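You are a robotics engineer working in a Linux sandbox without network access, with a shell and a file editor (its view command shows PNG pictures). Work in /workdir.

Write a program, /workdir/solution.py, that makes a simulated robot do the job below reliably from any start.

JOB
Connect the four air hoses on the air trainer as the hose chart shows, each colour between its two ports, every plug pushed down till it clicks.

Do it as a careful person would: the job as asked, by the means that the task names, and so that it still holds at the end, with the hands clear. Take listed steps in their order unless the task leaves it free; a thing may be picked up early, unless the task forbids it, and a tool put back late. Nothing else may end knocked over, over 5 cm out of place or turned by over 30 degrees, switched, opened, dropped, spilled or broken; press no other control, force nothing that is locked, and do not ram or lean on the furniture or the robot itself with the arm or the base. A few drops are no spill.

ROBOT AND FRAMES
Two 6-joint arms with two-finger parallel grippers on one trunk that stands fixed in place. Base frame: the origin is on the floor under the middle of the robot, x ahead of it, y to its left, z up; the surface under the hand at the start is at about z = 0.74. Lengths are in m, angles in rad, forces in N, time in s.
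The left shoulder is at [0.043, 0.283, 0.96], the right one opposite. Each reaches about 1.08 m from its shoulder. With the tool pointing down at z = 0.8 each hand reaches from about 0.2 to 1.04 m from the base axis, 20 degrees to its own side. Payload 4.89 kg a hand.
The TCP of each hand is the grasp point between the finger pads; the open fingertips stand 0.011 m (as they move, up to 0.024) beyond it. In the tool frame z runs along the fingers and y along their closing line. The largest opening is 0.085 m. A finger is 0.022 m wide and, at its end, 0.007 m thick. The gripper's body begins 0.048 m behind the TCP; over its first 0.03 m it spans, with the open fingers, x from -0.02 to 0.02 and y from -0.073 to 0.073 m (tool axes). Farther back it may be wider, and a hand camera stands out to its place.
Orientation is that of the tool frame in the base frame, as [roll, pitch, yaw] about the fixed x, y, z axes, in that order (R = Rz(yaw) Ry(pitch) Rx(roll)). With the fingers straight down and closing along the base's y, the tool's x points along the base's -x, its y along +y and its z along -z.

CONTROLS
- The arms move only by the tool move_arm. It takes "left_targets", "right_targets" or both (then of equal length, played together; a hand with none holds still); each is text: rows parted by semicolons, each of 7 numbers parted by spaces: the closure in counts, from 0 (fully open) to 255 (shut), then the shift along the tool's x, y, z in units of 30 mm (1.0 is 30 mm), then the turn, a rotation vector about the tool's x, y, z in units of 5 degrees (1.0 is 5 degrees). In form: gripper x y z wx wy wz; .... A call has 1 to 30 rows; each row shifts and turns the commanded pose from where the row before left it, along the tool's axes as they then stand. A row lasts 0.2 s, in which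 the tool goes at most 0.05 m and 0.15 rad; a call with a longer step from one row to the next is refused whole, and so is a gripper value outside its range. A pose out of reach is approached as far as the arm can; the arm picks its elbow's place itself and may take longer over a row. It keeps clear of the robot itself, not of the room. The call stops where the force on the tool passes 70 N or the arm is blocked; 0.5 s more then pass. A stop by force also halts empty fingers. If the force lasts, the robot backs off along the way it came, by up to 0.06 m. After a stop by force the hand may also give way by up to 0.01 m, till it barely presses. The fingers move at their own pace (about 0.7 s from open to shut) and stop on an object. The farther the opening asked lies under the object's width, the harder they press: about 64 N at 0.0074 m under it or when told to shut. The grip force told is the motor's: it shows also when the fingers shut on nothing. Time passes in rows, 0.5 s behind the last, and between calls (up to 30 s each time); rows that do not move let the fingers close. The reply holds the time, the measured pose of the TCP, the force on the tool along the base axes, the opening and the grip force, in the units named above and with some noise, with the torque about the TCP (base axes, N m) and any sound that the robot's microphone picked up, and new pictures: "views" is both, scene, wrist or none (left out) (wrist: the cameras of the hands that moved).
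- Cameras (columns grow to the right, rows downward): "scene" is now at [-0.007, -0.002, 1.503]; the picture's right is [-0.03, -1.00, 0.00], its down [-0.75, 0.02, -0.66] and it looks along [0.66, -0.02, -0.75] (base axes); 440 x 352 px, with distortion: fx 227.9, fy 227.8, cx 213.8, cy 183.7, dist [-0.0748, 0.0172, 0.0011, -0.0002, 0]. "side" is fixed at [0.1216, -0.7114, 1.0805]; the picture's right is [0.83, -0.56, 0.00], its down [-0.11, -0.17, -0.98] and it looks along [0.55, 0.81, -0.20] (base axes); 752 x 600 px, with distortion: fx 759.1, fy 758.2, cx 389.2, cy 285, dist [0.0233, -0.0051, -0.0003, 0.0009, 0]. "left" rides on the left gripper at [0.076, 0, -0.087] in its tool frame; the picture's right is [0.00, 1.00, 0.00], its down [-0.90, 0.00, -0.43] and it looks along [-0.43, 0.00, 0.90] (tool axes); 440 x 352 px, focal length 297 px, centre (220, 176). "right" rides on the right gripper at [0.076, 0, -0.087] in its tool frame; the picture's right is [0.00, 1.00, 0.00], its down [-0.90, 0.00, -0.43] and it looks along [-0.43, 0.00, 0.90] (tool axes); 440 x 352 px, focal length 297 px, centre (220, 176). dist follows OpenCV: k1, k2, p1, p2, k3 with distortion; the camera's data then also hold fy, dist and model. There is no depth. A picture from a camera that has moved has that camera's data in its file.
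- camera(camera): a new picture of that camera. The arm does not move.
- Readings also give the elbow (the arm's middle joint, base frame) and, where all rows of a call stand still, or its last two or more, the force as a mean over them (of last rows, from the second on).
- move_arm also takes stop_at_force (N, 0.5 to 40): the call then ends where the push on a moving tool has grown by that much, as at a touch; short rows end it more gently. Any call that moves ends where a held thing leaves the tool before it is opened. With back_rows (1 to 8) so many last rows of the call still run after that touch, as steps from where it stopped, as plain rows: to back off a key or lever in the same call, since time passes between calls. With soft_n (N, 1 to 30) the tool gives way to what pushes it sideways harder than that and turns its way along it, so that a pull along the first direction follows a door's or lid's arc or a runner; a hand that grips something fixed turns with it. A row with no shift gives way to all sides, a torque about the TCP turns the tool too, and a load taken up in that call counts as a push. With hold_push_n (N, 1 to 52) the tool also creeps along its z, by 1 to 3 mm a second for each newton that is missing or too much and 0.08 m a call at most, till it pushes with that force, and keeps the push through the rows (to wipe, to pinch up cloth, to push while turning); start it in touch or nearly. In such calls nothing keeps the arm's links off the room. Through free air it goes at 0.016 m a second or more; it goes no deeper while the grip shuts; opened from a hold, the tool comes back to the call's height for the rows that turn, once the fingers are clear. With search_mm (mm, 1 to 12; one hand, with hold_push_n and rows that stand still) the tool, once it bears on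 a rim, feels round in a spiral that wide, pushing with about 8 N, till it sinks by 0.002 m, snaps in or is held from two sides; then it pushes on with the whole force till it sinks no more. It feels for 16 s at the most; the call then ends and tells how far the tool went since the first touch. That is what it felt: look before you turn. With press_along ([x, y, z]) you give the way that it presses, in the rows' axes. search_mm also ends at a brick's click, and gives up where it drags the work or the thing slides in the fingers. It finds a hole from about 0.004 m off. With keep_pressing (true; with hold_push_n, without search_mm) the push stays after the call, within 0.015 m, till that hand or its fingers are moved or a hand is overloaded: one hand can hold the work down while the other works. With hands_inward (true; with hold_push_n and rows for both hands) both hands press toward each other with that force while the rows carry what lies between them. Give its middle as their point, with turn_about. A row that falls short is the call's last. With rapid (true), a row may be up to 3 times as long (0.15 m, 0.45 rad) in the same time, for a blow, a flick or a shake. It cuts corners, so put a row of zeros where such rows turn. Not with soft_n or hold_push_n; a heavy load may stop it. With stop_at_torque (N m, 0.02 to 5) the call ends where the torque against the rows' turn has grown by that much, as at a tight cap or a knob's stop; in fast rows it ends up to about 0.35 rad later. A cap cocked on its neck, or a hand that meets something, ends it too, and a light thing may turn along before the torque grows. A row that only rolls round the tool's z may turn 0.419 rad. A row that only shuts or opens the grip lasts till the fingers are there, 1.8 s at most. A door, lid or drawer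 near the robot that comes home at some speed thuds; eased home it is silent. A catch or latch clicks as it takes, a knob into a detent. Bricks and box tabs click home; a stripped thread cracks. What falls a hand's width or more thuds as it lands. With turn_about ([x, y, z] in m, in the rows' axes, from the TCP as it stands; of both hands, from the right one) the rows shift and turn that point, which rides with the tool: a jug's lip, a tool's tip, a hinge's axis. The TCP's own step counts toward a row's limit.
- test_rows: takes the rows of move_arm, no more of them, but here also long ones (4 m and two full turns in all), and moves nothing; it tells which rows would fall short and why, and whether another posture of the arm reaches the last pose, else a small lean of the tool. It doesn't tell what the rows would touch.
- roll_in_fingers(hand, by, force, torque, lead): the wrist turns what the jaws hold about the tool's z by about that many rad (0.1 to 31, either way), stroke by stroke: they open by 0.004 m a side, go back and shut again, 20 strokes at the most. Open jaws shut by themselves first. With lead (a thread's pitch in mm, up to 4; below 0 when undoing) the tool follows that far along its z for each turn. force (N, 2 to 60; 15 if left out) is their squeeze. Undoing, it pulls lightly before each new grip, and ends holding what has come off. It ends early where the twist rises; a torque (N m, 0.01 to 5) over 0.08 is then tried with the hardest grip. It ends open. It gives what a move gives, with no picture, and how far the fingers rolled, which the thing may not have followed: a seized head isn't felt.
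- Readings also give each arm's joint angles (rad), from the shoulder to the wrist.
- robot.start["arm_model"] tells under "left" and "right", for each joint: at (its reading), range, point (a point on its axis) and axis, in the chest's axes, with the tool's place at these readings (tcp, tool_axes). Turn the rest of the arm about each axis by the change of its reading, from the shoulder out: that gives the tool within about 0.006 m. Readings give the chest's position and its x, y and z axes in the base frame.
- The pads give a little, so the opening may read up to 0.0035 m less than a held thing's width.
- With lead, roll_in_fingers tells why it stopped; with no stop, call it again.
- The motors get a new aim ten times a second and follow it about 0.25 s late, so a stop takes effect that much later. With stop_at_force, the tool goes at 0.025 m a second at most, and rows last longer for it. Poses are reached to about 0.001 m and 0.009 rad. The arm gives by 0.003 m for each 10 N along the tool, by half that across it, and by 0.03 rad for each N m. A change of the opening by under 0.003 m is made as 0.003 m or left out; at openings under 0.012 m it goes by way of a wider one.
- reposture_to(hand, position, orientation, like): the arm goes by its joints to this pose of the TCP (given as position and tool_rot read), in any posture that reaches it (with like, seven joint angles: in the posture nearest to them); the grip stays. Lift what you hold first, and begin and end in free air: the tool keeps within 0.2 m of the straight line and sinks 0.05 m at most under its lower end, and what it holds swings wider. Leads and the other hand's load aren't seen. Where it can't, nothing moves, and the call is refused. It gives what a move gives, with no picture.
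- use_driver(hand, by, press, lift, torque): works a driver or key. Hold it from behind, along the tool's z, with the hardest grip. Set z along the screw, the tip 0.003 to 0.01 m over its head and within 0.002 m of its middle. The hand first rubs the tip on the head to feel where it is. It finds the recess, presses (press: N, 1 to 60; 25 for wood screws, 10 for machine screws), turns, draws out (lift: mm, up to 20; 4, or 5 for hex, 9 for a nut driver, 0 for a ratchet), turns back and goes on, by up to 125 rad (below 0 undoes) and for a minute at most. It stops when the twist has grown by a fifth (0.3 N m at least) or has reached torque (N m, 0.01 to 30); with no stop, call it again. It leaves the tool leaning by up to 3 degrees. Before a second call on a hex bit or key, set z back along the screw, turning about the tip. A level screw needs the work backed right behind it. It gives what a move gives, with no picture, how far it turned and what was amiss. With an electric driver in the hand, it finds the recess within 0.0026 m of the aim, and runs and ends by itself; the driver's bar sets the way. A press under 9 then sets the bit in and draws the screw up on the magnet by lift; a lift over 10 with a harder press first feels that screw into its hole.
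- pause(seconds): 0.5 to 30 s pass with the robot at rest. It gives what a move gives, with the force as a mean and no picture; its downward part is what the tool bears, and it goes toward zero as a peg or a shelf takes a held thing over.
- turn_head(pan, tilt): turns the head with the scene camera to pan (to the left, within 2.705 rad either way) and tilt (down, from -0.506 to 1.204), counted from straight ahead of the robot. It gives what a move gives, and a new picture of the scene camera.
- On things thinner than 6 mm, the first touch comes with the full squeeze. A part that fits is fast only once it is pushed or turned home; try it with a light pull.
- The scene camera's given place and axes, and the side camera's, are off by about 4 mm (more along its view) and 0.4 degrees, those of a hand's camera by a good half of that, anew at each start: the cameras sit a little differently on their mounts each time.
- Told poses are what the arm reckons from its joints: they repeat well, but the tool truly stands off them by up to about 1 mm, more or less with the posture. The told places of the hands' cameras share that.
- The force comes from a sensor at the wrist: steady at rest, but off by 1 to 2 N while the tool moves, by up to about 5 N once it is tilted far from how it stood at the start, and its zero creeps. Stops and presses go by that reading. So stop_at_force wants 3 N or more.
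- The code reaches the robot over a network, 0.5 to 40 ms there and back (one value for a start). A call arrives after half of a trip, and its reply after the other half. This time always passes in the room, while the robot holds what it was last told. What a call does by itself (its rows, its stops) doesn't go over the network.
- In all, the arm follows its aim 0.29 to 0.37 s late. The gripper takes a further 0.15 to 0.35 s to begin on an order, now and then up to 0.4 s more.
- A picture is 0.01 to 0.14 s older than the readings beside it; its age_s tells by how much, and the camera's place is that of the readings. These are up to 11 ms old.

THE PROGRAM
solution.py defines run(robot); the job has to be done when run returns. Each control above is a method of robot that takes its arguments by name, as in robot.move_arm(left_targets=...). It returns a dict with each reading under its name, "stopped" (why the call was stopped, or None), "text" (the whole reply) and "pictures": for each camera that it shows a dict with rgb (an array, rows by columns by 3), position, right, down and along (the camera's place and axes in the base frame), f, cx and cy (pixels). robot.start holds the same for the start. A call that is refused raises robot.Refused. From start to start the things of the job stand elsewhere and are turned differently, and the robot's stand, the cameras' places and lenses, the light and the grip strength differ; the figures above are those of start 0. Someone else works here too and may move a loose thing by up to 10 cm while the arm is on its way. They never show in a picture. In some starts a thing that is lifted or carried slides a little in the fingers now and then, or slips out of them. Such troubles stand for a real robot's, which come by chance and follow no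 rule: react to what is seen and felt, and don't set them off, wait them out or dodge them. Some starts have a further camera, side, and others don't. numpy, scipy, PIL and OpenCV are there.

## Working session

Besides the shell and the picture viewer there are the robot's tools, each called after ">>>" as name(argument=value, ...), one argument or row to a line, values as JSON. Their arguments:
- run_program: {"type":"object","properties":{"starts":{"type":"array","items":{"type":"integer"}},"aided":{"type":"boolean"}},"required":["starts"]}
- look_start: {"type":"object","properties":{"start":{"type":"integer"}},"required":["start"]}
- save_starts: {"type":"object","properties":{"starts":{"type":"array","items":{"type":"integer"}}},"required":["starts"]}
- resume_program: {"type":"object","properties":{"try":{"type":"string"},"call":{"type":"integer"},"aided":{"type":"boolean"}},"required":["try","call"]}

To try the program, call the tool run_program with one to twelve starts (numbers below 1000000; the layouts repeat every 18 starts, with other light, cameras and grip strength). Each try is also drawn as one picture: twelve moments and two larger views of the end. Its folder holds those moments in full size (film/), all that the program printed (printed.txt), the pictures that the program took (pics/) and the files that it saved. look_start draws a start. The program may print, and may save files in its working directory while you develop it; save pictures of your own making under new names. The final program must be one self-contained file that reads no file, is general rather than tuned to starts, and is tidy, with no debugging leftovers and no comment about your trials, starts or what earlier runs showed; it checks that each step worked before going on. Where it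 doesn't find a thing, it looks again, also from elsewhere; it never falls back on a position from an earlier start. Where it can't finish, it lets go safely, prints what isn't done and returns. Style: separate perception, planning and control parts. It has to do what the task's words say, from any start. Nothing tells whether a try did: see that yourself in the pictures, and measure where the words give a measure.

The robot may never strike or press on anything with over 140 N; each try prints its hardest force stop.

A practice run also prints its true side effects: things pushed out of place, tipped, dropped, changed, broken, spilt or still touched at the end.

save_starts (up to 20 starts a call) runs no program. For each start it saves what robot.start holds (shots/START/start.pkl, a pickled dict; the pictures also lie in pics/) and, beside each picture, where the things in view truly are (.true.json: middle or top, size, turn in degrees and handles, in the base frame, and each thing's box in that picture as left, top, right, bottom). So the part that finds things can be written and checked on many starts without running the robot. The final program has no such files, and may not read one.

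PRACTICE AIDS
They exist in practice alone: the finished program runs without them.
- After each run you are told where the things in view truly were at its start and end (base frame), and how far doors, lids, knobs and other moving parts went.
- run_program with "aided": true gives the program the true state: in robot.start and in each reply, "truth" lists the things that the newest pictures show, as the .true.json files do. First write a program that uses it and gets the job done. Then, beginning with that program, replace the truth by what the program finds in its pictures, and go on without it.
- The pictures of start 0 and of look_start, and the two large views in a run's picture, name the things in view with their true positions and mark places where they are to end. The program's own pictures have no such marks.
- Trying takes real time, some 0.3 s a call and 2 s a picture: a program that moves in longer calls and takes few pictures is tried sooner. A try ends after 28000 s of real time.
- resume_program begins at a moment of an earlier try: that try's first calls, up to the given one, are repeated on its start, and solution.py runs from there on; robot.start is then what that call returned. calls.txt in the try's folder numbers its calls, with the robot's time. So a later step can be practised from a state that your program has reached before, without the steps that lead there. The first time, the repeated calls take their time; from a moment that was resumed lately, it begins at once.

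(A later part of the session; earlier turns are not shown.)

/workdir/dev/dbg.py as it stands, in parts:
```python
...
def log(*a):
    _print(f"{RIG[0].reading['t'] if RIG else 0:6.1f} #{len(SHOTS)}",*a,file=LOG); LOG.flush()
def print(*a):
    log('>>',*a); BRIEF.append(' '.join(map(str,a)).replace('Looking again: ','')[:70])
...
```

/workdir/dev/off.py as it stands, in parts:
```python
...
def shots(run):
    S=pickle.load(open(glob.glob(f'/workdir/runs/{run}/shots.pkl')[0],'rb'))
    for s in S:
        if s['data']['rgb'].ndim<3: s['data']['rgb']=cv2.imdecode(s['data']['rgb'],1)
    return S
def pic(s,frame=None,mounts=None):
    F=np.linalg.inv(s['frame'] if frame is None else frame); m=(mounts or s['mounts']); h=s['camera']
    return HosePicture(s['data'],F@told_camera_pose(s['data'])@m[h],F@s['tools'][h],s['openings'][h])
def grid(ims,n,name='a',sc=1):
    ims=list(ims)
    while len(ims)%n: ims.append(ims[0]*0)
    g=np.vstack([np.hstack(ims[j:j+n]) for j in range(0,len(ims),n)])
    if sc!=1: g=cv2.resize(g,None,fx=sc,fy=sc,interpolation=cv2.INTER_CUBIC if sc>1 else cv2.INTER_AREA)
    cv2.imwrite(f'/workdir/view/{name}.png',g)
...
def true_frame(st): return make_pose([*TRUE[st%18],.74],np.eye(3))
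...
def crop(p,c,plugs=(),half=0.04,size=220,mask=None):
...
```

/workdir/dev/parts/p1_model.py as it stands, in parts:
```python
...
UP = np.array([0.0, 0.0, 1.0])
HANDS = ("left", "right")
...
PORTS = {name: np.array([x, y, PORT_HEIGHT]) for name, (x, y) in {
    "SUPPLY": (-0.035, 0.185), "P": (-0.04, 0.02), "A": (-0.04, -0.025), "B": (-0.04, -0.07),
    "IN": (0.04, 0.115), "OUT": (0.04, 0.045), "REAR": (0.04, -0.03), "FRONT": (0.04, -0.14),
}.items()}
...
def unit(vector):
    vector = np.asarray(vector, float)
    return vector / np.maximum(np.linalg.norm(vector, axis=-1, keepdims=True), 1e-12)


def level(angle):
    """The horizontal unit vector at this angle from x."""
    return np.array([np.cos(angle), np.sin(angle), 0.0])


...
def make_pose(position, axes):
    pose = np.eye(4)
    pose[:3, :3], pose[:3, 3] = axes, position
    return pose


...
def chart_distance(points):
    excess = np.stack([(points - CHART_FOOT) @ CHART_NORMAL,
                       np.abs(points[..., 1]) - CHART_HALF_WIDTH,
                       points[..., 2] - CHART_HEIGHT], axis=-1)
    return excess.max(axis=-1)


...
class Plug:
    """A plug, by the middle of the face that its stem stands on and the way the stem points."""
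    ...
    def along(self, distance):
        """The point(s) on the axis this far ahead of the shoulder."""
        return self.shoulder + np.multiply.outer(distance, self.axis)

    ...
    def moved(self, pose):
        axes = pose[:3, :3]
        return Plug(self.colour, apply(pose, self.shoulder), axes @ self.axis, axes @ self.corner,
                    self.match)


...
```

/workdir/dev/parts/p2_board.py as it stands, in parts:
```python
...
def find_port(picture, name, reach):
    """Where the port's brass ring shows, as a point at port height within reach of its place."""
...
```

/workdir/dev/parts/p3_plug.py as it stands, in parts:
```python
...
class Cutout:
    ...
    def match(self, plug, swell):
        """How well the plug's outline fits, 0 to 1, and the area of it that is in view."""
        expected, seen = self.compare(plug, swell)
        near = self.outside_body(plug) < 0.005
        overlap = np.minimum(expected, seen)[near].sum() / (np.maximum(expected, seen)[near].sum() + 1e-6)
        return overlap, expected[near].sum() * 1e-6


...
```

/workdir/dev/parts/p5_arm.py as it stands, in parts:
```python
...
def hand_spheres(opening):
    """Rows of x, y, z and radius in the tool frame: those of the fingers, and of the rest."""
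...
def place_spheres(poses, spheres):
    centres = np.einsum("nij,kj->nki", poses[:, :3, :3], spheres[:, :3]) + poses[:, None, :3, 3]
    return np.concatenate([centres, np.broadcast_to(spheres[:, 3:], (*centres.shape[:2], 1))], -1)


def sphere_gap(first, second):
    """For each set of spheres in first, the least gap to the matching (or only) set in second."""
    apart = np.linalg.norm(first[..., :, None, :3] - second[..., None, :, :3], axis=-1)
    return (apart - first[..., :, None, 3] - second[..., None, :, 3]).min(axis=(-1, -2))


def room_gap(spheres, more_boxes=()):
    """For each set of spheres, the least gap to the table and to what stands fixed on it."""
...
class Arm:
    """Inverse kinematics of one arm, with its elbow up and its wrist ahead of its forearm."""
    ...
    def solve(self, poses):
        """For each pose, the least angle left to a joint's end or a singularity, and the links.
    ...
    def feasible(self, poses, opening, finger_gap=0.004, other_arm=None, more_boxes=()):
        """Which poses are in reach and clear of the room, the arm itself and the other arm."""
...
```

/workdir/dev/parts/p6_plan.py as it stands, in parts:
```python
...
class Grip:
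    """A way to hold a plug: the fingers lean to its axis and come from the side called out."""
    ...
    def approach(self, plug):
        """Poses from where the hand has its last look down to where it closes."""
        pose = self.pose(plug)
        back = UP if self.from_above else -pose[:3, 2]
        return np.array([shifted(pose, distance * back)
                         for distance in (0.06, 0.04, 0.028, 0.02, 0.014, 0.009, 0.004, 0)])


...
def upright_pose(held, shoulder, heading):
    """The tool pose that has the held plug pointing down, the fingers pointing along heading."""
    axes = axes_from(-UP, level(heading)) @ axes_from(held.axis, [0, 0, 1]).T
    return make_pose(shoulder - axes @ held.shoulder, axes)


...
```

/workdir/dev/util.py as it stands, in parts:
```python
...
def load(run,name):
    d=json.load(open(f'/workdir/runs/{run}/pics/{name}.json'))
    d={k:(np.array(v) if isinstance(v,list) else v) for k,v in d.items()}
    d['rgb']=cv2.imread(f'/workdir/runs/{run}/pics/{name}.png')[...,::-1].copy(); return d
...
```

```bash
cd /workdir && grep -v "loose_plugs" runs/008_start0/log.txt | cut -c1-190 | head -120
```

```text
  55.7 #12 plan <blue S[-130.6  273.3    7.6] a[0.05 1.   0.  ] m0.92> -> (0.000, left, <grip out[-0.05  0.    1.  ] lean42 d6.0 o27 c0.0>)
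  55.7 #12 plan <blue S[-149.6  -45.6    8.6] a[-0.06 -1.   -0.  ] m0.88> -> (8.861, left, <grip out[-0.05  0.    1.  ] lean42 d6.0 o23 c8.9>)
  55.7 #12 plan <yellow S[-231.3  -88.6    8.1] a[ 0. -1.  0.] m0.88> -> (0.000, right, <grip out[-0.05  0.    1.  ] lean42 d6.0 o27 c0.0>)
  55.7 #12 plan <yellow S[-236.3  233.6    8.3] a[-0.02  1.    0.  ] m0.87> -> (0.000, left, <grip out[-0.05 -0.    1.  ] lean42 d6.0 o27 c0.0>)
  55.7 #12 plan <red S[-128.  -134.6    8.1] a[-0.01 -1.    0.01] m0.90> -> (8.802, right, <grip out[-0.05  0.01  1.  ] lean42 d6.0 o23 c8.8>)
  55.7 #12 plan <red S[-123.3  186.3    8. ] a[ 0.03  1.   -0.  ] m0.89> -> (1.326, left, <grip out[ 0.16 -0.    0.99] lean42 d3.0 o27 c1.3>)
  55.7 #12 plan <green S[-117.6 -204.6    8.6] a[ 0.27 -0.96 -0.  ] m0.92> -> (0.000, right, <grip out[-0.05 -0.02  1.  ] lean42 d6.0 o27 c0.0>)
  55.7 #12 plan <green S[-201.8  105.4    7.6] a[-0.26  0.97 -0.  ] m0.78> -> (0.000, right, <grip out[-0.05 -0.01  1.  ] lean42 d6.0 o27 c0.0>)
  55.7 #12 choose -> (<blue S[-130.6  273.3    7.6] a[0.05 1.   0.  ] m0.92>, left)
  70.3 #14 plan <blue S[-130.5  275.6    7.3] a[0.07 1.   0.  ] m0.78> -> (0.600, left, <grip out[-0.05  0.    1.  ] lean42 d4.5 o27 c0.6>)
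  77.9 #16 fit_held -> <blue S[ 4.8  0.3 34.5] a[0.66 0.01 0.75] m0.91>
  79.7 #17 fit_held -> <blue S[ 4.7  0.6 34.4] a[0.66 0.01 0.75] m0.86>
  79.7 #17 take left <blue S[-130.5  275.6    7.3] a[0.07 1.   0.  ] m0.78> <grip out[-0.05  0.    1.  ] lean42 d4.5 o27 c0.6> -> <blue S[ 4.7  0.6 34.4] a[0.66 0.01 0.75] m0.86>
  95.1 #17 bring left SUPPLY -> 0.698
  95.1 #18 fit_held -> <blue S[ 5.3  1.3 34.8] a[0.66 0.04 0.75] m0.80>
  98.4 #18       z [-48.5 172.2  83.9] F [2.5 2.5 0.1]
 100.0 #18       z [-48.8 171.8  80.6] F [1.3 3.7 8.2]
 101.5 #18       z [-49.1 171.5  80.4] F [-0.4  5.  18.2]
 103.0 #18       z [-48.7 170.8  80.8] F [2.7 3.1 1.1]
 103.0 #18 press -> rim
 106.6 #18       z [-47.8 173.8  83.3] F [ 2.2  2.4 -0.2]
 108.3 #18       z [-47.5 173.9  80.8] F [1.  3.5 8.2]
 109.7 #18       z [-47.8 173.6  80.6] F [-0.8  4.7 18.1]
 111.2 #18       z [-47.6 173.7  80.9] F [3.  2.6 1. ]
 111.2 #18 press -> rim
 114.8 #18       z [-50.8 170.5  83.8] F [2.5 2.9 0. ]
 116.5 #18       z [-51.2 170.6  80.4] F [1.5 3.7 5.8]
 118.0 #18       z [-51.5 170.4  80.2] F [-0.4  5.3 16.1]
 119.4 #18       z [-51.6 170.3  80.3] F [-1.3  4.4 26.4]
 121.1 #18       z [-51.1 170.4  80.7] F [3.2 2.8 0.8]
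 121.1 #18 press -> rim
 124.9 #18       z [-45.8 174.4  82.8] F [2.3 2.5 0.2]
 126.6 #18       z [-45.8 174.3  80.7] F [0.7 3.4 8.5]
 128.0 #18       z [-46.1 174.1  80.5] F [-0.2  3.6 19.2]
 129.5 #18       z [-45.9 174.2  80.8] F [2.8 2.5 1.1]
 129.5 #18 press -> rim
 133.3 #18       z [-52.7 170.4  83.4] F [2.6 2.8 0. ]
 135.0 #18       z [-52.4 170.2  80.7] F [0.7 3.7 7.8]
 136.4 #18       z [-52.6 169.7  80.5] F [-0.1  4.4 16.1]
 137.9 #18       z [-53.  169.7  80.2] F [ 1.5  5.9 26.5]
 139.6 #18       z [-52.5 169.8  80.7] F [3.2 2.8 1.1]
 139.6 #18 press -> rim
 143.2 #18       z [-50.4 173.7  83.8] F [2.5 2.7 0. ]
 144.9 #18       z [-50.1 173.2  79.2] F [1.8 2.9 4.6]
 146.3 #18       z [-50.3 173.2  77.3] F [ 0.6  4.3 11.7]
 147.8 #18       z [-50.6 173.1  75.6] F [ 2.4  2.8 17.1]
 149.3 #18       z [-50.8 172.8  73.8] F [-0.2  3.8 24.5]
 150.7 #18       z [-51.2 172.5  73.5] F [ 0.3  4.7 33.3]
 152.2 #18    NOTE heard: snap
 152.2 #18       z [-51.2 172.5  69.3] F [ 1.7  3.1 34.4]
 153.9 #18       z [-50.3 172.6  69.8] F [6.4 2.8 1.1]
 153.9 #18 press -> click
 153.9 #18 insert SUPPLY -> True
 163.7 #20 plan <blue S[-127.2  281.3    7.7] a[-0.91  0.42 -0.  ] m0.90> -> (1.605, left, <grip out[0.08 0.17 0.98] lean50 d3.0 o27 c1.6>)
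 163.7 #20 plan <yellow S[-231.5  -88.6    8.1] a[-0. -1.  0.] m0.87> -> (0.000, right, <grip out[-0.05  0.    1.  ] lean42 d6.0 o27 c0.0>)
 163.7 #20 plan <yellow S[-235.7  233.7    8. ] a[-0.01  1.    0.  ] m0.86> -> (0.000, left, <grip out[-0.05 -0.    1.  ] lean42 d6.0 o27 c0.0>)
 163.7 #20 plan <red S[-128.2 -134.5    8.2] a[-0.02 -1.    0.01] m0.90> -> (8.835, right, <grip out[-0.05  0.01  1.  ] lean42 d6.0 o23 c8.8>)
 163.7 #20 plan <red S[-121.6  186.4    7.7] a[ 0.02  1.   -0.  ] m0.89> -> (0.000, left, <grip out[-0.05  0.    1.  ] lean42 d6.0 o27 c0.0>)
 163.7 #20 plan <green S[-117.9 -204.8    8.5] a[ 0.27 -0.96 -0.  ] m0.92> -> (0.000, right, <grip out[-0.05 -0.02  1.  ] lean42 d6.0 o27 c0.0>)
 163.7 #20 plan <green S[-201.8  105.2    7.5] a[-0.26  0.97  0.  ] m0.79> -> (0.000, right, <grip out[-0.05 -0.01  1.  ] lean42 d6.0 o27 c0.0>)
 163.7 #20 choose -> (<blue S[-127.2  281.3    7.7] a[-0.91  0.42 -0.  ] m0.90>, left)
 176.8 #22 plan <blue S[-128.5  282.1    7.5] a[-0.93  0.38  0.05] m0.87> -> None
 176.8 #22 >> Looking again: the fingers have no room at the blue plug.
 183.7 #24 plan <blue S[-127.5  281.3    7.6] a[-0.9   0.43 -0.  ] m0.89> -> (1.605, left, <grip out[0.08 0.17 0.98] lean50 d3.0 o27 c1.6>)
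 183.7 #24 plan <yellow S[-236.3  207.4    8.1] a[-0.03 -1.    0.  ] m0.88> -> (0.000, left, <grip out[-0.05  0.    1.  ] lean42 d6.0 o27 c0.0>)
 183.7 #24 plan <yellow S[-231.5  -88.7    8.2] a[ 0. -1.  0.] m0.86> -> (0.000, right, <grip out[-0.05  0.    1.  ] lean42 d6.0 o27 c0.0>)
 183.7 #24 plan <red S[-128.4 -134.6    8.3] a[-0.02 -1.    0.01] m0.91> -> (8.820, right, <grip out[-0.05  0.01  1.  ] lean42 d6.0 o23 c8.8>)
 183.7 #24 plan <red S[-122.   186.5    7.6] a[ 0.01  1.   -0.  ] m0.89> -> (0.000, left, <grip out[-0.05  0.    1.  ] lean42 d6.0 o27 c0.0>)
 183.7 #24 plan <green S[-117.9 -205.     8.5] a[ 0.26 -0.96 -0.  ] m0.92> -> (0.000, right, <grip out[-0.05 -0.01  1.  ] lean42 d6.0 o27 c0.0>)
 183.7 #24 plan <green S[-202.   105.1    7.5] a[-0.26  0.97 -0.  ] m0.79> -> (0.000, right, <grip out[-0.05 -0.01  1.  ] lean42 d6.0 o27 c0.0>)
 183.7 #24 choose -> (<green S[-117.9 -205.     8.5] a[ 0.26 -0.96 -0.  ] m0.92>, right)
 196.5 #26 plan <green S[-116.7 -204.1    7.9] a[ 0.27 -0.96  0.01] m0.93> -> (0.000, right, <grip out[-0.05 -0.    1.  ] lean42 d6.0 o27 c0.0>)
 204.1 #28 fit_held -> <green S[ 5.3  0.5 33.6] a[0.68 0.01 0.74] m0.86>
 206.0 #29 fit_held -> <green S[ 5.8  1.1 33.8] a[ 0.68 -0.    0.73] m0.77>
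 206.0 #29 take right <green S[-116.7 -204.1    7.9] a[ 0.27 -0.96  0.01] m0.93> <grip out[-0.05 -0.    1.  ] lean42 d6.0 o27 c0.0> -> <green S[ 5.8  1.1 33.8] a[ 0.68 -0.    0.73] m0.77>
 221.5 #29 bring right B -> -0.698
 221.5 #30 fit_held -> <green S[ 6.9  1.7 34.5] a[0.69 0.03 0.73] m0.81>
 224.9 #30       z [-54.8 -59.1  84. ] F [ 1.6 -1.9  0.7]
 226.5 #30       z [-54.5 -57.9  79. ] F [4.3 0.8 4.3]
 228.0 #30       z [-54.5 -57.8  76.9] F [ 1.3 -0.6 10.4]
 229.5 #30       z [-54.5 -57.7  75.2] F [ 1.8 -1.1 17.4]
 230.9 #30       z [-54.9 -57.3  73.7] F [-1.3 -1.4 24. ]
 232.4 #30       z [-55.3 -57.1  73.4] F [-0.9 -4.1 33.2]
 233.9 #30    NOTE heard: snap
 233.9 #30       z [-55.  -57.7  69.4] F [ 0.4 -2.6 34.3]
 235.5 #30       z [-54.3 -57.9  69.9] F [ 5.2 -1.8  3.4]
 235.5 #30 press -> click
 235.5 #30 insert B -> True
 242.0 #30    NOTE left hand out of reach, approached as far as the arm can: row 8 (row 8: the arm would meet the other arm; short by 0.009 m and 0.0 rad)
 242.9 #30    NOTE left hand out of reach, approached as far as the arm can: row 1 (row 1: the arm would meet the other arm; short by 0.033 m and 0.105 rad)
 248.1 #32 plan <blue S[-127.   281.5    8.3] a[-0.89  0.45 -0.  ] m0.87> -> (1.605, left, <grip out[0.08 0.17 0.98] lean50 d3.0 o27 c1.6>)
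 248.1 #32 plan <yellow S[-231.5  -88.5    8.1] a[ 0.01 -1.    0.  ] m0.80> -> (0.000, right, <grip out[-0.05  0.    1.  ] lean42 d6.0 o27 c0.0>)
 248.1 #32 plan <yellow S[-233.2  231.3    7.9] a[0.08 1.   0.  ] m0.65> -> (0.000, left, <grip out[-0.05  0.    1.  ] lean42 d6.0 o27 c0.0>)
 248.1 #32 plan <red S[-128.1 -134.6    8. ] a[-0.01 -1.    0.01] m0.80> -> (8.816, right, <grip out[-0.05  0.01  1.  ] lean42 d6.0 o23 c8.8>)
 248.1 #32 plan <red S[-120.6  184.8    8. ] a[0.06 1.   0.  ] m0.70> -> (0.000, left, <grip out[-0.05  0.    1.  ] lean42 d6.0 o27 c0.0>)
 248.1 #32 plan <green S[-167.6 -119.5    8.5] a[-0.95 -0.31 -0.03] m0.80> -> (9.390, right, <grip out[-0.04  0.    1.  ] lean60 d6.0 o23 c9.4>)
 248.1 #32 choose -> (<blue S[-127.   281.5    8.3] a[-0.89  0.45 -0.  ] m0.87>, left)
 261.3 #34 plan <blue S[-128.4  282.1    7.5] a[-0.92  0.38  0.04] m0.89> -> None
 261.3 #34 >> Looking again: the fingers have no room at the blue plug.
 268.2 #36 plan <blue S[-127.6  281.6    7.6] a[-0.9   0.43 -0.  ] m0.90> -> (1.605, left, <grip out[0.08 0.17 0.98] lean50 d3.0 o27 c1.6>)
 268.2 #36 plan <yellow S[-236.4  233.2    8.3] a[-0.02  1.    0.  ] m0.87> -> (0.000, left, <grip out[-0.05 -0.    1.  ] lean42 d6.0 o27 c0.0>)
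 268.2 #36 plan <yellow S[-231.1  -89.     8.2] a[ 0. -1.  0.] m0.86> -> (0.000, right, <grip out[-0.05  0.    1.  ] lean42 d6.0 o27 c0.0>)
 268.2 #36 plan <red S[-122.3  186.3    7.6] a[ 0.01  1.   -0.  ] m0.89> -> (0.000, left, <grip out[-0.05  0.    1.  ] lean42 d6.0 o27 c0.0>)
 268.2 #36 plan <red S[-127.9 -135.3    7.9] a[-0.02 -1.    0.01] m0.86> -> (8.822, right, <grip out[-0.05  0.01  1.  ] lean42 d6.0 o23 c8.8>)
 268.2 #36 plan <green S[-168.2 -119.1    8.8] a[-0.97 -0.24 -0.05] m0.83> -> (9.475, right, <grip out[-0.05  0.    1.  ] lean60 d6.0 o23 c9.5>)
 268.2 #36 choose -> (<yellow S[-236.4  233.2    8.3] a[-0.02  1.    0.  ] m0.87>, left)
 280.6 #38 plan <yellow S[-236.8  233.5    9.1] a[-0.    1.    0.05] m0.57> -> (0.000, left, <grip out[-0.05 -0.05  1.  ] lean42 d6.0 o27 c0.0>)
 288.1 #40 fit_held -> <yellow S[ 5.  -0.4 34.1] a[ 0.67 -0.02  0.75] m0.92>
 290.0 #41 fit_held -> <yellow S[ 5.1 -0.2 34.2] a[ 0.67 -0.02  0.75] m0.90>
 290.0 #41 take left <yellow S[-236.8  233.5    9.1] a[-0.    1.    0.05] m0.57> <grip out[-0.05 -0.05  1.  ] lean42 d6.0 o27 c0.0> -> <yellow S[ 5.1 -0.2 34.2] a[ 0.67 -0.02  0.75] m0.90>
 305.6 #41 bring left P -> 0.698
 305.6 #42 fit_held -> <yellow S[ 5.5  2.6 34.5] a[0.67 0.   0.74] m0.68>
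 308.9 #42       z [-53.    5.4  83.6] F [2.9 2.7 0.4]
 310.5 #42       z [-53.2   5.3  80. ] F [1.5 3.5 8.5]
 312.0 #42       z [-53.5   5.1  79.8] F [-0.   5.6 18.3]
 313.5 #42       z [-53.1   5.4  80.1] F [3.4 3.5 3.2]
 313.5 #42 press -> rim
 317.1 #42       z [-52.    6.2  83.4] F [2.9 2.5 0.2]
 318.8 #42       z [-51.3   6.1  80.2] F [1.1 3.8 8.2]
 320.2 #42       z [-51.5   5.8  80. ] F [-0.6  6.2 17.7]
```

```bash
cd /workdir && grep -v "loose_plugs\|plan <" runs/008_start0/log.txt | cut -c1-150 | awk '$1>320' | grep -v "z \[" ; grep -B12 "stuck" runs/008_start0/log.txt | cut -c1-100
```

```text
 321.7 #42 press -> rim
 329.9 #42 press -> rim
 338.3 #42 press -> rim
 356.1 #42 press -> stuck
 356.1 #42 insert P -> False
 366.4 #44 choose -> (<red S[-122.   186.5    7.6] a[0.01 1.   0.  ] m0.90>, left)
 385.6 #48 fit_held -> <red S[ 4.  -0.6 34.1] a[ 0.66 -0.01  0.75] m0.93>
 387.5 #49 fit_held -> <red S[ 4.   0.9 34.1] a[ 0.66 -0.    0.75] m0.87>
 387.5 #49 take left <red S[-122.9  188.2    7.5] a[0. 1. 0.] m0.79> <grip out[-0.05 -0.    1.  ] lean42 d4.5 o27 c0.6> -> <red S[ 4.   0.9 34.1] a[ 0
 403.1 #49 bring left A -> 0.175
 403.1 #50 fit_held -> <red S[ 4.1  0.6 34.1] a[0.66 0.   0.75] m0.95>
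 415.4 #50    NOTE heard: snap
 417.1 #50 press -> click
 417.1 #50 insert A -> True
 426.5 #52 choose -> (<green S[-168.6 -119.3    8.1] a[-0.93 -0.28 -0.25] m0.90>, right)
 445.9 #56 fit_held -> <green S[ 5.4  0.1 33.3] a[0.67 0.01 0.75] m0.92>
 447.7 #57 fit_held -> <green S[ 5.5  0.2 33.3] a[ 0.66 -0.01  0.75] m0.84>
 447.7 #57 take right <green S[-168.2 -118.6    6.9] a[-0.9  -0.29 -0.33] m0.92> <grip out[-0.32 -0.09  0.94] lean42 d6.0 o27 c0.0> -> <green S[ 5.5  
 454.0 #57 bring right FRONT -> 0.175
 454.0 #58 fit_held -> <green S[ 5.4 -0.3 33.2] a[ 0.66 -0.04  0.75] m0.89>
 466.3 #58    NOTE heard: snap
 468.2 #58 press -> click
 468.2 #58 insert FRONT -> True
 478.1 #60 choose -> (<red S[-186.   -28.8    8.6] a[-0.98  0.16 -0.11] m0.89>, right)
 498.0 #64 fit_held -> <red S[ 5.1  0.7 33.6] a[0.67 0.   0.74] m0.93>
 499.8 #65 fit_held -> <red S[ 5.3 -0.6 33.8] a[ 0.67 -0.02  0.74] m0.94>
 499.8 #65 take right <red S[-186.6  -28.4    7.4] a[-0.97  0.14 -0.22] m0.93> <grip out[-0.22  0.02  0.98] lean42 d6.0 o27 c0.0> -> <red S[ 5.3 -0.6 
 506.5 #65 bring right REAR -> -1.047
 506.5 #66 fit_held -> <red S[10.6 -2.4 37.3] a[ 0.68 -0.05  0.73] m0.68>
 525.4 #66 press -> stuck
 525.4 #66 insert REAR -> False
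 533.6 #67    NOTE right hand out of reach, approached as far as the arm can: row 1 (row 1: the arm would meet the other arm; short by 0.032 m and 0.0
 534.5 #67    NOTE right hand out of reach, approached as far as the arm can: row 1 (row 1: the arm would meet the other arm; short by 0.035 m and 0.0
 535.4 #67    NOTE right hand out of reach, approached as far as the arm can: row 1 (row 1: the arm would meet the other arm; short by 0.037 m and 0.0
 535.4 #67 choose -> (<yellow S[-178.2  137.3    8.6] a[-0.92  0.39 -0.  ] m0.86>, left)
 537.5 #67    NOTE right hand out of reach, approached as far as the arm can: row 1 (row 1: the arm would meet the other arm; short by 0.034 m and 0.0
 538.4 #67    NOTE right hand out of reach, approached as far as the arm can: row 1 (row 1: the arm would meet the other arm; short by 0.036 m and 0.0
 539.3 #67    NOTE right hand out of reach, approached as far as the arm can: row 1 (row 1: the arm would meet the other arm; short by 0.036 m and 0.0
 555.1 #70 fit_held -> <yellow S[ 5.2  0.9 33.6] a[0.67 0.01 0.74] m0.91>
 556.9 #71 fit_held -> <yellow S[ 5.5  1.4 33.7] a[0.67 0.03 0.74] m0.94>
 556.9 #71 take left <yellow S[-179.2  137.8    8.5] a[-0.91  0.41 -0.  ] m0.93> <grip out[-0.01 -0.02  1.  ] lean42 d6.0 o27 c0.0> -> <yellow S[ 5.5 
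 563.1 #71    STOP left stopped in row 26 (left hand): the held thing left the tool; the commanded pose is now the measured one [ 1.7  2.8 -0.7]
 563.1 #71    NOTE heard: thud
 564.8 #71 >> Looking again: the plug slipped out of the fingers.
 570.1 #73 choose -> (<blue S[-127.6  281.4    7.8] a[-0.91  0.43 -0.  ] m0.89>, left)
 588.3 #77 fit_held -> <blue S[ 6.3 -0.1 34.5] a[ 0.77 -0.01  0.64] m0.91>
 590.2 #78 fit_held -> <blue S[ 6.6  0.1 35. ] a[ 0.76 -0.03  0.65] m0.93>
 590.2 #78 take left <blue S[-128.6  282.     7.9] a[-0.93  0.37  0.04] m0.89> <grip out[0.11 0.16 0.98] lean50 d3.0 o23 c1.9> -> <blue S[ 6.6  0.1 35
 597.1 #78 bring left IN -> 0.000
 597.1 #79 fit_held -> <blue S[ 7.6  0.2 35.9] a[ 0.75 -0.03  0.66] m0.91>
 606.3 #79 press -> rim
 616.2 #79 press -> rim
 626.1 #79 press -> rim
 641.8 #79    NOTE heard: snap
 643.9 #79 press -> click
 643.9 #79 insert IN -> True
 653.3 #81 >> Looking again: no loose plug can be taken.
 658.5 #83 >> Looking again: no loose plug can be taken.
 663.8 #85 >> Looking again: no loose plug can be taken.
 669.1 #87 >> Looking again: no loose plug can be taken.
 338.3 #42       z [-48.8   6.7  80.5] F [2.9 3.  1.5]
 338.3 #42 press -> rim
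 342.1 #42       z [-56.    3.7  84.3] F [2.9 2.6 0.2]
 343.8 #42       z [-56.3   4.4  78.7] F [0.9 8.  5.2]
 345.3 #42       z [-56.5   4.3  77.2] F [ 0.5  7.2 11.4]
 346.7 #42       z [-56.8   4.2  74.7] F [-0.2  6.6 16.7]
 348.2 #42       z [-56.8   4.4  74.2] F [-1.6  7.2 24.6]
 349.7 #42       z [-57.1   4.4  73.9] F [-0.1  5.9 31.9]
 351.1 #42       z [-57.    4.   72.4] F [-0.7  6.7 39.9]
 352.6 #42       z [-57.3   4.   72.1] F [ 0.4  5.9 48.5]
 354.1 #42       z [-57.4   4.   72. ] F [ 0.2  7.  53. ]
 356.1 #42       z [-56.    4.4  73.1] F [3.1 6.3 3.8]
 356.1 #42 press -> stuck
--
 506.5 #66 fit_held -> <red S[10.6 -2.4 37.3] a[ 0.68 -0.05  0.73] m0.68>
 509.7 #66       z [ 32.8 -14.8  88.6] F [ 1.6 -1.4 -0.3]
 511.4 #66       z [ 32.8 -14.8  81.4] F [ 1.7 -1.7 -0.5]
 512.8 #66       z [ 32.8 -14.6  79.6] F [ 0.5 -2.2  5.2]
 514.3 #66       z [ 32.7 -14.3  79.4] F [-1.8 -3.4 13.7]
 515.8 #66       z [ 32.3 -13.7  79.4] F [-4.2 -5.2 22.5]
 517.2 #66       z [ 31.9 -13.6  79.2] F [-2.6 -4.2 31.2]
 518.7 #66       z [ 31.8 -13.2  79. ] F [-4.3 -5.5 39.9]
 520.2 #66       z [ 31.5 -13.3  78.9] F [-2.6 -4.3 43.1]
 521.6 #66       z [ 31.3 -13.1  78.8] F [-2.9 -2.8 48.2]
 523.1 #66       z [ 31.1 -13.1  78.7] F [-1.7 -3.9 53.6]
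 525.4 #66       z [ 32.  -13.1  79.7] F [ 2.1 -2.2  2.4]
 525.4 #66 press -> stuck
```

```bash
cd /workdir/dev && cat > t11.py <<'E'
from off import *
import re
run=sys.argv[1]; S=shots(run)
ims=[]
for l in open(glob.glob(f'/workdir/runs/{run}/log.txt')[0]):
    m=re.match(r'\s*[\d.]+ #(\d+) fit_held -> <(\w+) S\[(.*?)\] a\[(.*?)\]',l)
    if m and 'insert' in S[int(m[1])-1]['tag']:
        i=int(m[1])-1; p=pic(S[i]); q=Plug(m[2],np.array(m[3].split(),float)/1000,unit(np.array(m[4].split(),float))).moved(p.tool)
        a=crop(p,q.along(0.0),[q],0.04); cv2.putText(a,str(i),(5,20),0,0.6,(255,0,255),2)
        name=min(PORTS,key=lambda n:np.linalg.norm(PORTS[n]-q.shoulder)); r=find_port(p,name,0.004)
        print(i,name,None if r is None else ((r-PORTS[name])*1000).round(1))
        ims+=[a,crop(p,q.along(0.0),[q],0.04,mask=q.colour)]
grid(ims,6)
E
python3 t11.py 008_start0
```

```text
17 SUPPLY [-0.7 -0.3  0. ]
29 B [ 0.8 -1.   0. ]
41 P [ 0.1 -0.6  0. ]
49 A [ 0.7 -0.2  0. ]
57 FRONT [1.7 0.7 0. ]
65 REAR [-0.1 -0.7  0. ]
78 IN [-0.5  0.3  0. ]
```

View /workdir/view/a.png

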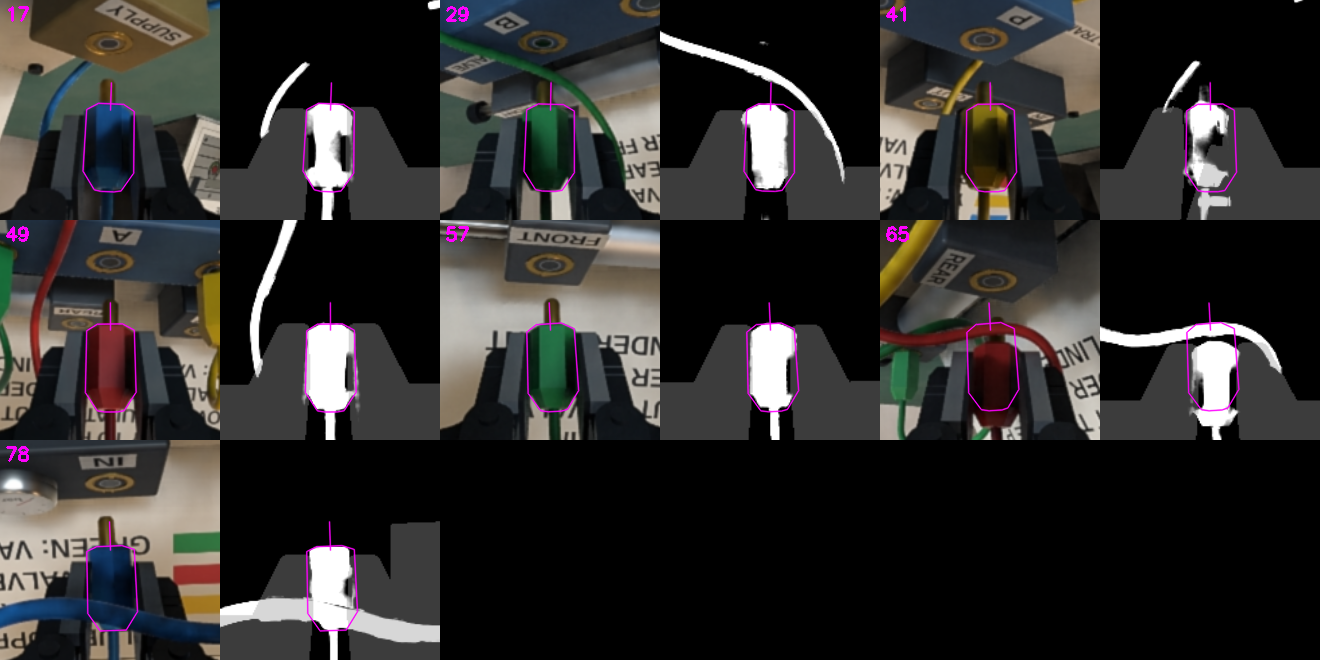

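```bash
cd /workdir/dev && ls ../runs/008_start0/film | tr '\n' ' '; python3 - <<'E'
from off import *
S=shots('008_start0')
ims=[]
for i in (58,59,65,66,78,79):
    s=S[i]; im=np.ascontiguousarray(s['data']['rgb'][...,::-1]); cv2.putText(im,str(i),(5,30),0,1,(255,0,255),2); ims.append(im)
import os
f=sorted(glob.glob('/workdir/runs/008_start0/film/*'))
print(f[-2:], cv2.imread(f[-1]).shape)
grid(ims,3,'a',1.0)
E
```

```text
00_0s.png 01_19s.png 02_64s.png 03_95s.png 04_121s.png 05_151s.png 06_213s.png 07_275s.png 08_339s.png 09_427s.png 10_597s.png 11_676s.png ['/workdir/runs/008_start0/film/10_597s.png', '/workdir/runs/008_start0/film/11_676s.png'] (400, 640, 3)
```

View /workdir/view/a.png

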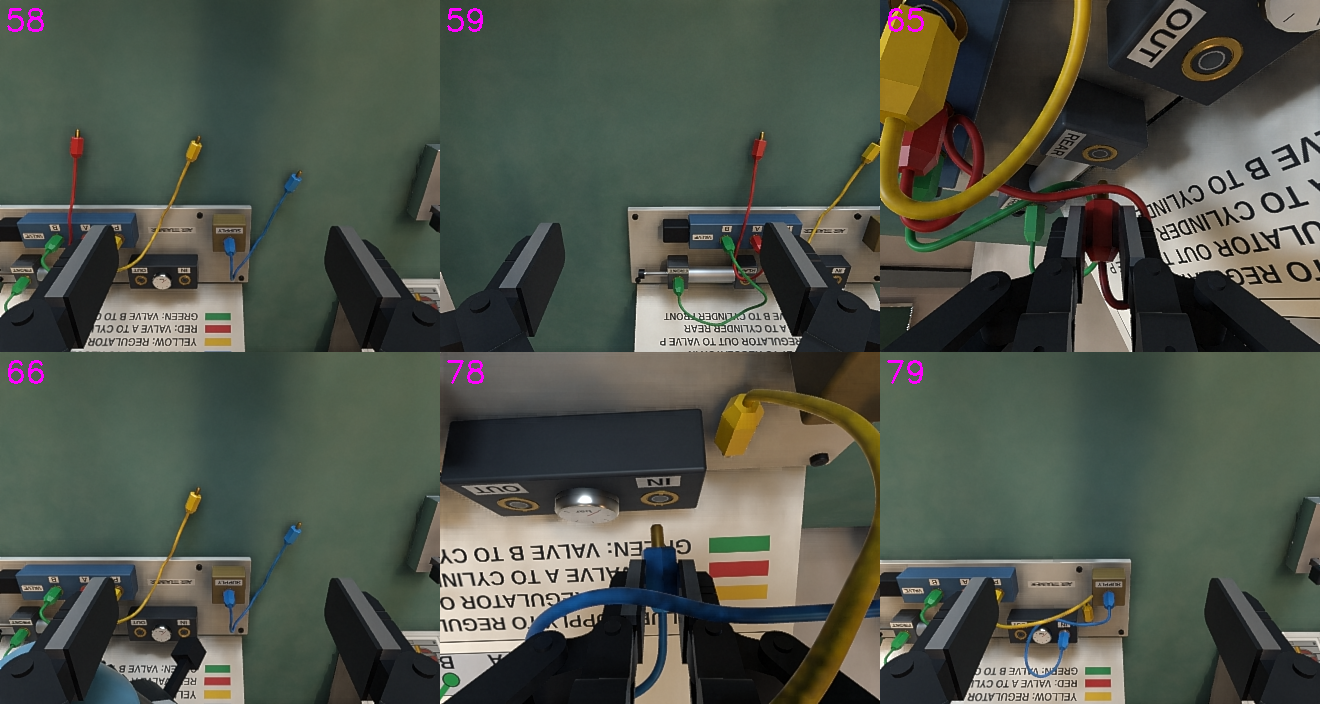

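View /workdir/runs/008_start0/film.png

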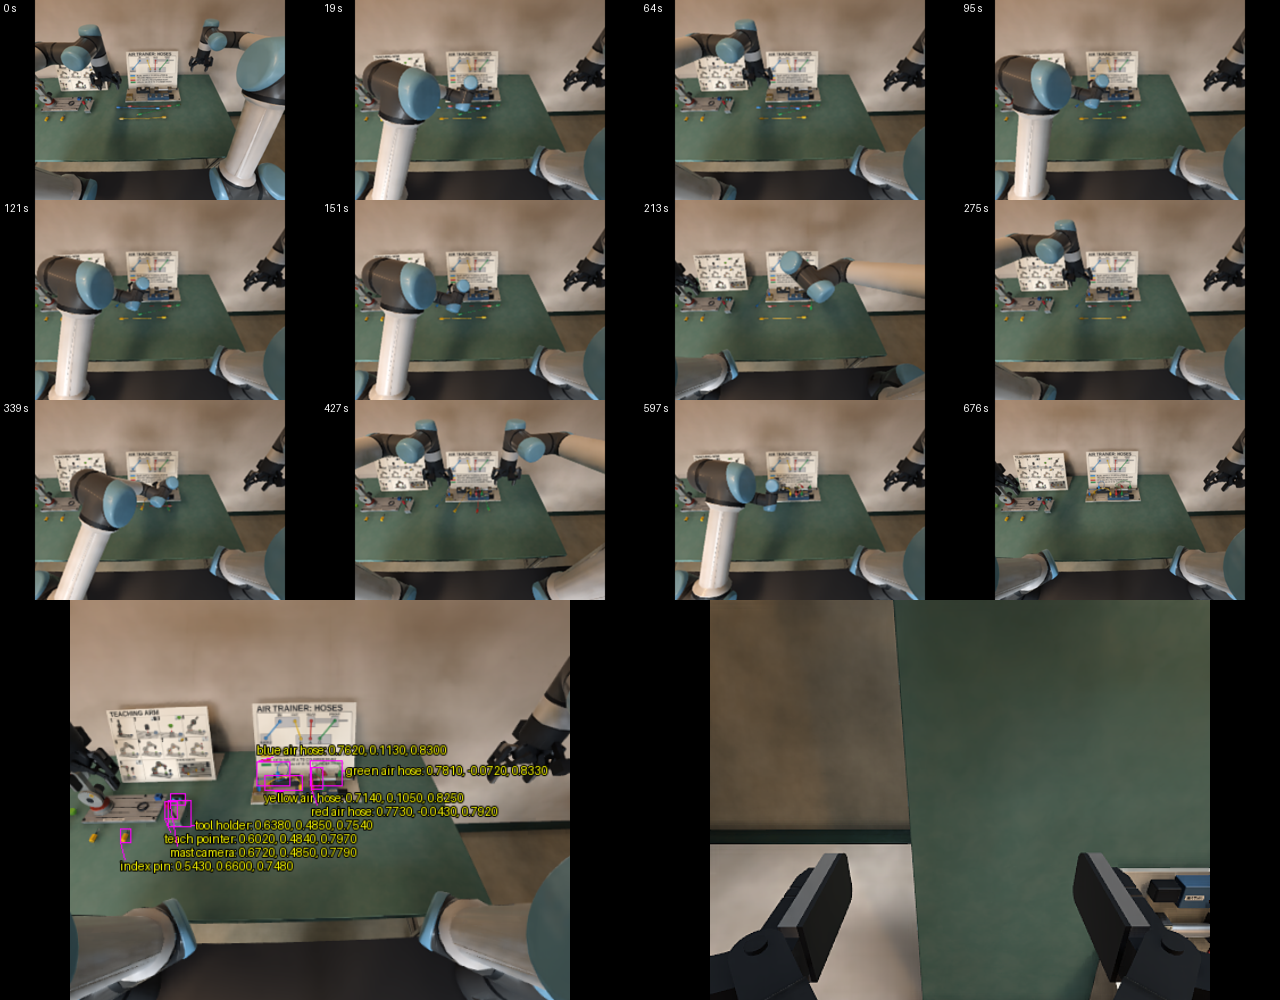

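```bash
cd /workdir/dev && cat >> off.py <<'E'
def arms_for(st):
    start=pickle.load(open(f'/workdir/shots/{st%18}/start.pkl','rb')); F=np.linalg.inv(true_frame(st))
    chest=F@make_pose(start["chest position"], np.transpose(start["chest axes"]))
    return {h:Arm(start['arm_model'][h],chest) for h in HANDS}
E
cat > t12.py <<'E'
from off import *
print(arms_for(0)['left'].ranges.T)
for st in (4,0,11):
    A=arms_for(st); print('start',st,'headings 90..270 by 10')
    for xy in ((-0.13,0.28),(-0.17,0.1),(-0.17,-0.05)):
        for h in HANDS:
            row=[]
            for lean in (42,50,60):
                r=''
                for hd in range(90,271,10):
                    q=Plug('red',np.array([*xy,0.0075]),level(np.radians(hd)))
                    ap=Grip(UP,np.radians(lean),0.005,0.027,True).approach(q)
                    sp,links=A[h].solve(ap); f,rest=(place_spheres(ap,s) for s in hand_spheres(0.027))
                    r+='j' if sp.min()<0.1 else 's' if sphere_gap(rest,links[:,:10]).min()<0.015 else 'r' if room_gap(links[:,5:]).min()<0.02 else '#' if A[h].feasible(ap,0.027,0).all() else 'x'
                row.append(r)
            print('  ',xy,h[0],*row)
    held=Plug('red',np.array([0.0052,0,0.0337]),unit([0.67,0,0.743]))
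    for n in ('SUPPLY','IN','P','OUT','REAR','B','FRONT'):
        print('  ',n.ljust(7),*[h[0]+':'+''.join('#' if A[h].feasible([upright_pose(held,PORTS[n]+z*UP,np.radians(hd)) for z in (0,0.03,0.11)],0.027,-0.005).all() else '.' for hd in range(-90,91,10)) for h in HANDS])
E
python3 t12.py
```

```text
[[-2.9671 -1.6581  0.      0.0349 -1.1519 -2.9671 -3.0543]
 [ 2.9671  1.9548  0.      2.8623  4.7648  2.9671  3.0543]]
start 4 headings 90..270 by 10
   (-0.13, 0.28) l #rrrrrrrrrrrrrrrrrr ##rrrrrr##rrrrrrrrr ###rrrr####rrrrrrrr
   (-0.13, 0.28) r rrrrrrrrr#jjjjjjjjj ##rrrrrr###jjjjjjrr ###rrrr##########rr
   (-0.17, 0.1) l ####rrrrr#rrrrrrrrr #####rrr###rrr#rrrr #################rr
   (-0.17, 0.1) r ####rrrrr#rrrrr#### #####rrr###rrr##### ###################
   (-0.17, -0.05) l ####rrrrrrrrrrr###r #####rrrrrrrrr##### ########rrr########
   (-0.17, -0.05) r ####rrrrrrrrrrr#### #####rrrrrrrrr##### ########rrr########
   SUPPLY  l:.........########## r:###################
   IN      l:.....############## r:##########....#####
   P       l:################### r:###################
   OUT     l:##################. r:###################
   REAR    l:#####...########... r:###################
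   B       l:#################.. r:###################
   FRONT   l:##......###........ r:###################
start 0 headings 90..270 by 10
   (-0.13, 0.28) l #rrrrrrrrrrrrrrrrrr ##rrrrrr###rrrrrrrr ###rrrr#####rrrrrrr
   (-0.13, 0.28) r rrrrrjjjjjjjjjjjjjj rrrrrrjjjjjjjjjjjjj ###rrrjjjjjjjjjjjjj
   (-0.17, 0.1) l ####rrrrr#rrrrrrrrr #####rrr###rrr##rrr ###################
   (-0.17, 0.1) r ####rrrrr#rrrrr#### #####rrr###rrr##### ###################
   (-0.17, -0.05) l ####rrrrrrrrrrr#### #####rrrrrrrrr##### ########rrr########
   (-0.17, -0.05) r ####rrrrrrrrrrr#### #####rrrrrrrrr##### ########rrr########
   SUPPLY  l:........########### r:....###############
   IN      l:....############### r:....######....#####
   P       l:################### r:###################
   OUT     l:################### r:..#################
   REAR    l:#####....########.. r:###################
   B       l:################### r:###################
   FRONT   l:#####....#####..... r:###################
start 11 headings 90..270 by 10
   (-0.13, 0.28) l #rrrrrrrrrrrrrrrrrr ##rrrrrr####rrrrrrr ###rrrr#####rrrrrrr
   (-0.13, 0.28) r jjjjjjjjjjjjjjjjjjj jjjjjjjjjjjjjjjjjjj jjjjjjjjjjjjjjjjjjj
   (-0.17, 0.1) l ####rrrrr#rrrrr#rrr #####rrr###rrr###rr ###################
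   (-0.17, 0.1) r ####rrjjjjjjjjjjjjj #####rrjjjjjjjjjjjj ########jjjjjjjjjjj
   (-0.17, -0.05) l ####jjjjrrrrrrr#### #####rrrrrrrrr##### ########rrr########
   (-0.17, -0.05) r ####rrrrrrrjjjj#### #####rrrrrrrrr##### ########rrr########
   SUPPLY  l:........########### r:...................
   IN      l:#...##############. r:...................
   P       l:################### r:....###############
   OUT     l:#################.. r:..........######...
   REAR    l:###############.... r:......#############
   B       l:#################.. r:.##################
   FRONT   l:..#####............ r:..#################
```

```bash
cd /workdir/dev && cat > t13.py <<'E'
from off import *
A=arms_for(0); a=A['left']; print(a.base,a.upper_arm,a.forearm,a.wrist_offset,a.wrist_link,a.hand_length)
for xy,hd in (((-0.13,0.28),100),((-0.13,0.28),130),((-0.13,0.28),160),((-0.17,0.1),140),((-0.17,0.1),165),((-0.17,-0.05),180)):
    q=Plug('red',np.array([*xy,0.0075]),level(np.radians(hd)))
    ap=Grip(UP,np.radians(42),0.005,0.027,True).approach(q)[-1:]
    sp,links=a.solve(ap); L=links[0]; g=room_gap(L[:,None,:]); i=np.argmin(g)
    print(xy,hd,i,L[i],g[i].round(3),'chart',(chart_distance(L[i,:3])-L[i,3]).round(3),'wrist',L[17,:3],'knuckle',L[14,:3])
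E
python3 t13.py
```

```text
[-0.6977  0.4202  0.2199] 0.4250024476546667 0.3920553075165578 -0.1339749486985884 0.100054471100795 0.14200003431999875
(-0.13, 0.28) 100 20 [-0.1158  0.1994  0.0751  0.048 ] 0.015 chart 0.161 wrist [-0.1068  0.1481  0.1219] knuckle [-0.1963  0.1686  0.1615]
(-0.13, 0.28) 130 20 [-0.0774  0.2173  0.0751  0.048 ] -0.01 chart 0.128 wrist [-0.0439  0.1774  0.1219] knuckle [-0.1195  0.1898  0.1863]
(-0.13, 0.28) 160 20 [-0.0531  0.252   0.0751  0.048 ] 0.007 chart 0.107 wrist [-0.0042  0.2342  0.1219] knuckle [-0.0723  0.2393  0.195 ]
(-0.17, 0.1) 140 20 [-0.1073  0.0474  0.0751  0.048 ] 0.006 chart 0.154 wrist [-0.0674  0.0139  0.1219] knuckle [-0.1309  0.0402  0.1947]
(-0.17, 0.1) 165 20 [-0.0909  0.0788  0.0751  0.048 ] 0.008 chart 0.14 wrist [-0.0407  0.0653  0.1219] knuckle [-0.1044  0.0861  0.1962]
(-0.17, -0.05) 180 20 [-0.0881 -0.05    0.0751  0.048 ] -0.007 chart 0.137 wrist [-0.0361 -0.05    0.1219] knuckle [-0.0998 -0.0191  0.1926]
```

```bash
cd /workdir/dev && python3 - <<'E'
from off import *
s=pickle.load(open('/workdir/shots/0/start.pkl','rb')); m=s['arm_model']['left']
for k in m: print(k,np.array(m[k]).round(4).tolist())
E
cat t5.py | head -20
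```

```text
at [0.1206, -0.022, 0.0, 1.8404, 1.8185, 1.571, 0.1202]
range [[-2.9671, 2.9671], [-1.6581, 1.9548], [0.0, 0.0], [0.0349, 2.8623], [-1.1519, 4.7648], [-2.9671, 2.9671], [-3.0543, 3.0543]]
point [[0.06, 0.42, 0.0], [0.0434, 0.283, 0.0], [0.0434, 0.283, 0.0], [0.0499, 0.4142, 0.4249], [0.4272, 0.3684, 0.3287], [0.4119, 0.2424, 0.3287], [0.5112, 0.2303, 0.2287]]
axis [[0.0, 0.0, -1.0], [0.1203, 0.9927, 0.0], [0.0, 0.0, 0.0], [0.1203, 0.9927, 0.0], [-0.1203, -0.9927, 0.0], [0.9927, -0.1203, -0.0002], [0.0002, -0.0002, 1.0]]
exec(open('parts/p1_model.py').read()+open('parts/p2_board.py').read())
import pickle,json,glob,time
np.set_printoptions(precision=3, suppress=True, linewidth=200)
ims=[]
for i in range(18):
    s=pickle.load(open(f'../shots/{i}/start.pkl','rb'))
    d=s['pictures']['scene']; p=Picture(d,told_camera_pose(d)); t0=time.time()
    T,m=find_trainer(p,[0.75,0],0.3,0.74)
    Ti=np.linalg.inv(T)
    th={t['name']:t for f in glob.glob(f'../shots/{i}/pics/*.true.json') for t in json.load(open(f))['things']}
    print(i,T[:2,3],round(np.degrees(np.arctan2(T[1,0],T[0,0]))),round(m,2),round(time.time()-t0,1),[ (n[:6],apply(Ti,th[n]['centre'])[:2]) for n in ('tool holder','teach pointer') if n in th],'dist' in s['pictures']['left'],s['pictures']['left']['f'],s['pictures']['right']['f'], s['head pan, tilt'])
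    g=apply(T,plane_grid(np.arange(.15,-.55,-.003),np.arange(.95,-.55,-.003),0.02))
    im=p.sample(p.rgb,g)[...,::-1].astype(np.uint8).copy()
    for lo,hi in list(TRAINER.values())[:1]+list(KEEP_OUT)+[WORK_AREA]:
        cv2.rectangle(im,(int((.95-lo[1])/.003),int((.15-lo[0])/.003)),(int((.95-hi[1])/.003),int((.15-hi[0])/.003)),(255,0,255))
    ims.append(cv2.resize(im,None,fx=.9,fy=.9))
ims+=[ims[0]*0]*2
cv2.imwrite('../view/a.png',np.vstack([np.hstack(ims[j:j+4]) for j in range(0,20,4)]))Traceback (most recent call last):
  File "<stdin>", line 3, in <module>
numpy._core._exceptions._UFuncOutputCastingError: Cannot cast ufunc 'multiply' output from dtype('float64') to dtype('bool') with casting rule 'same_kind'
```

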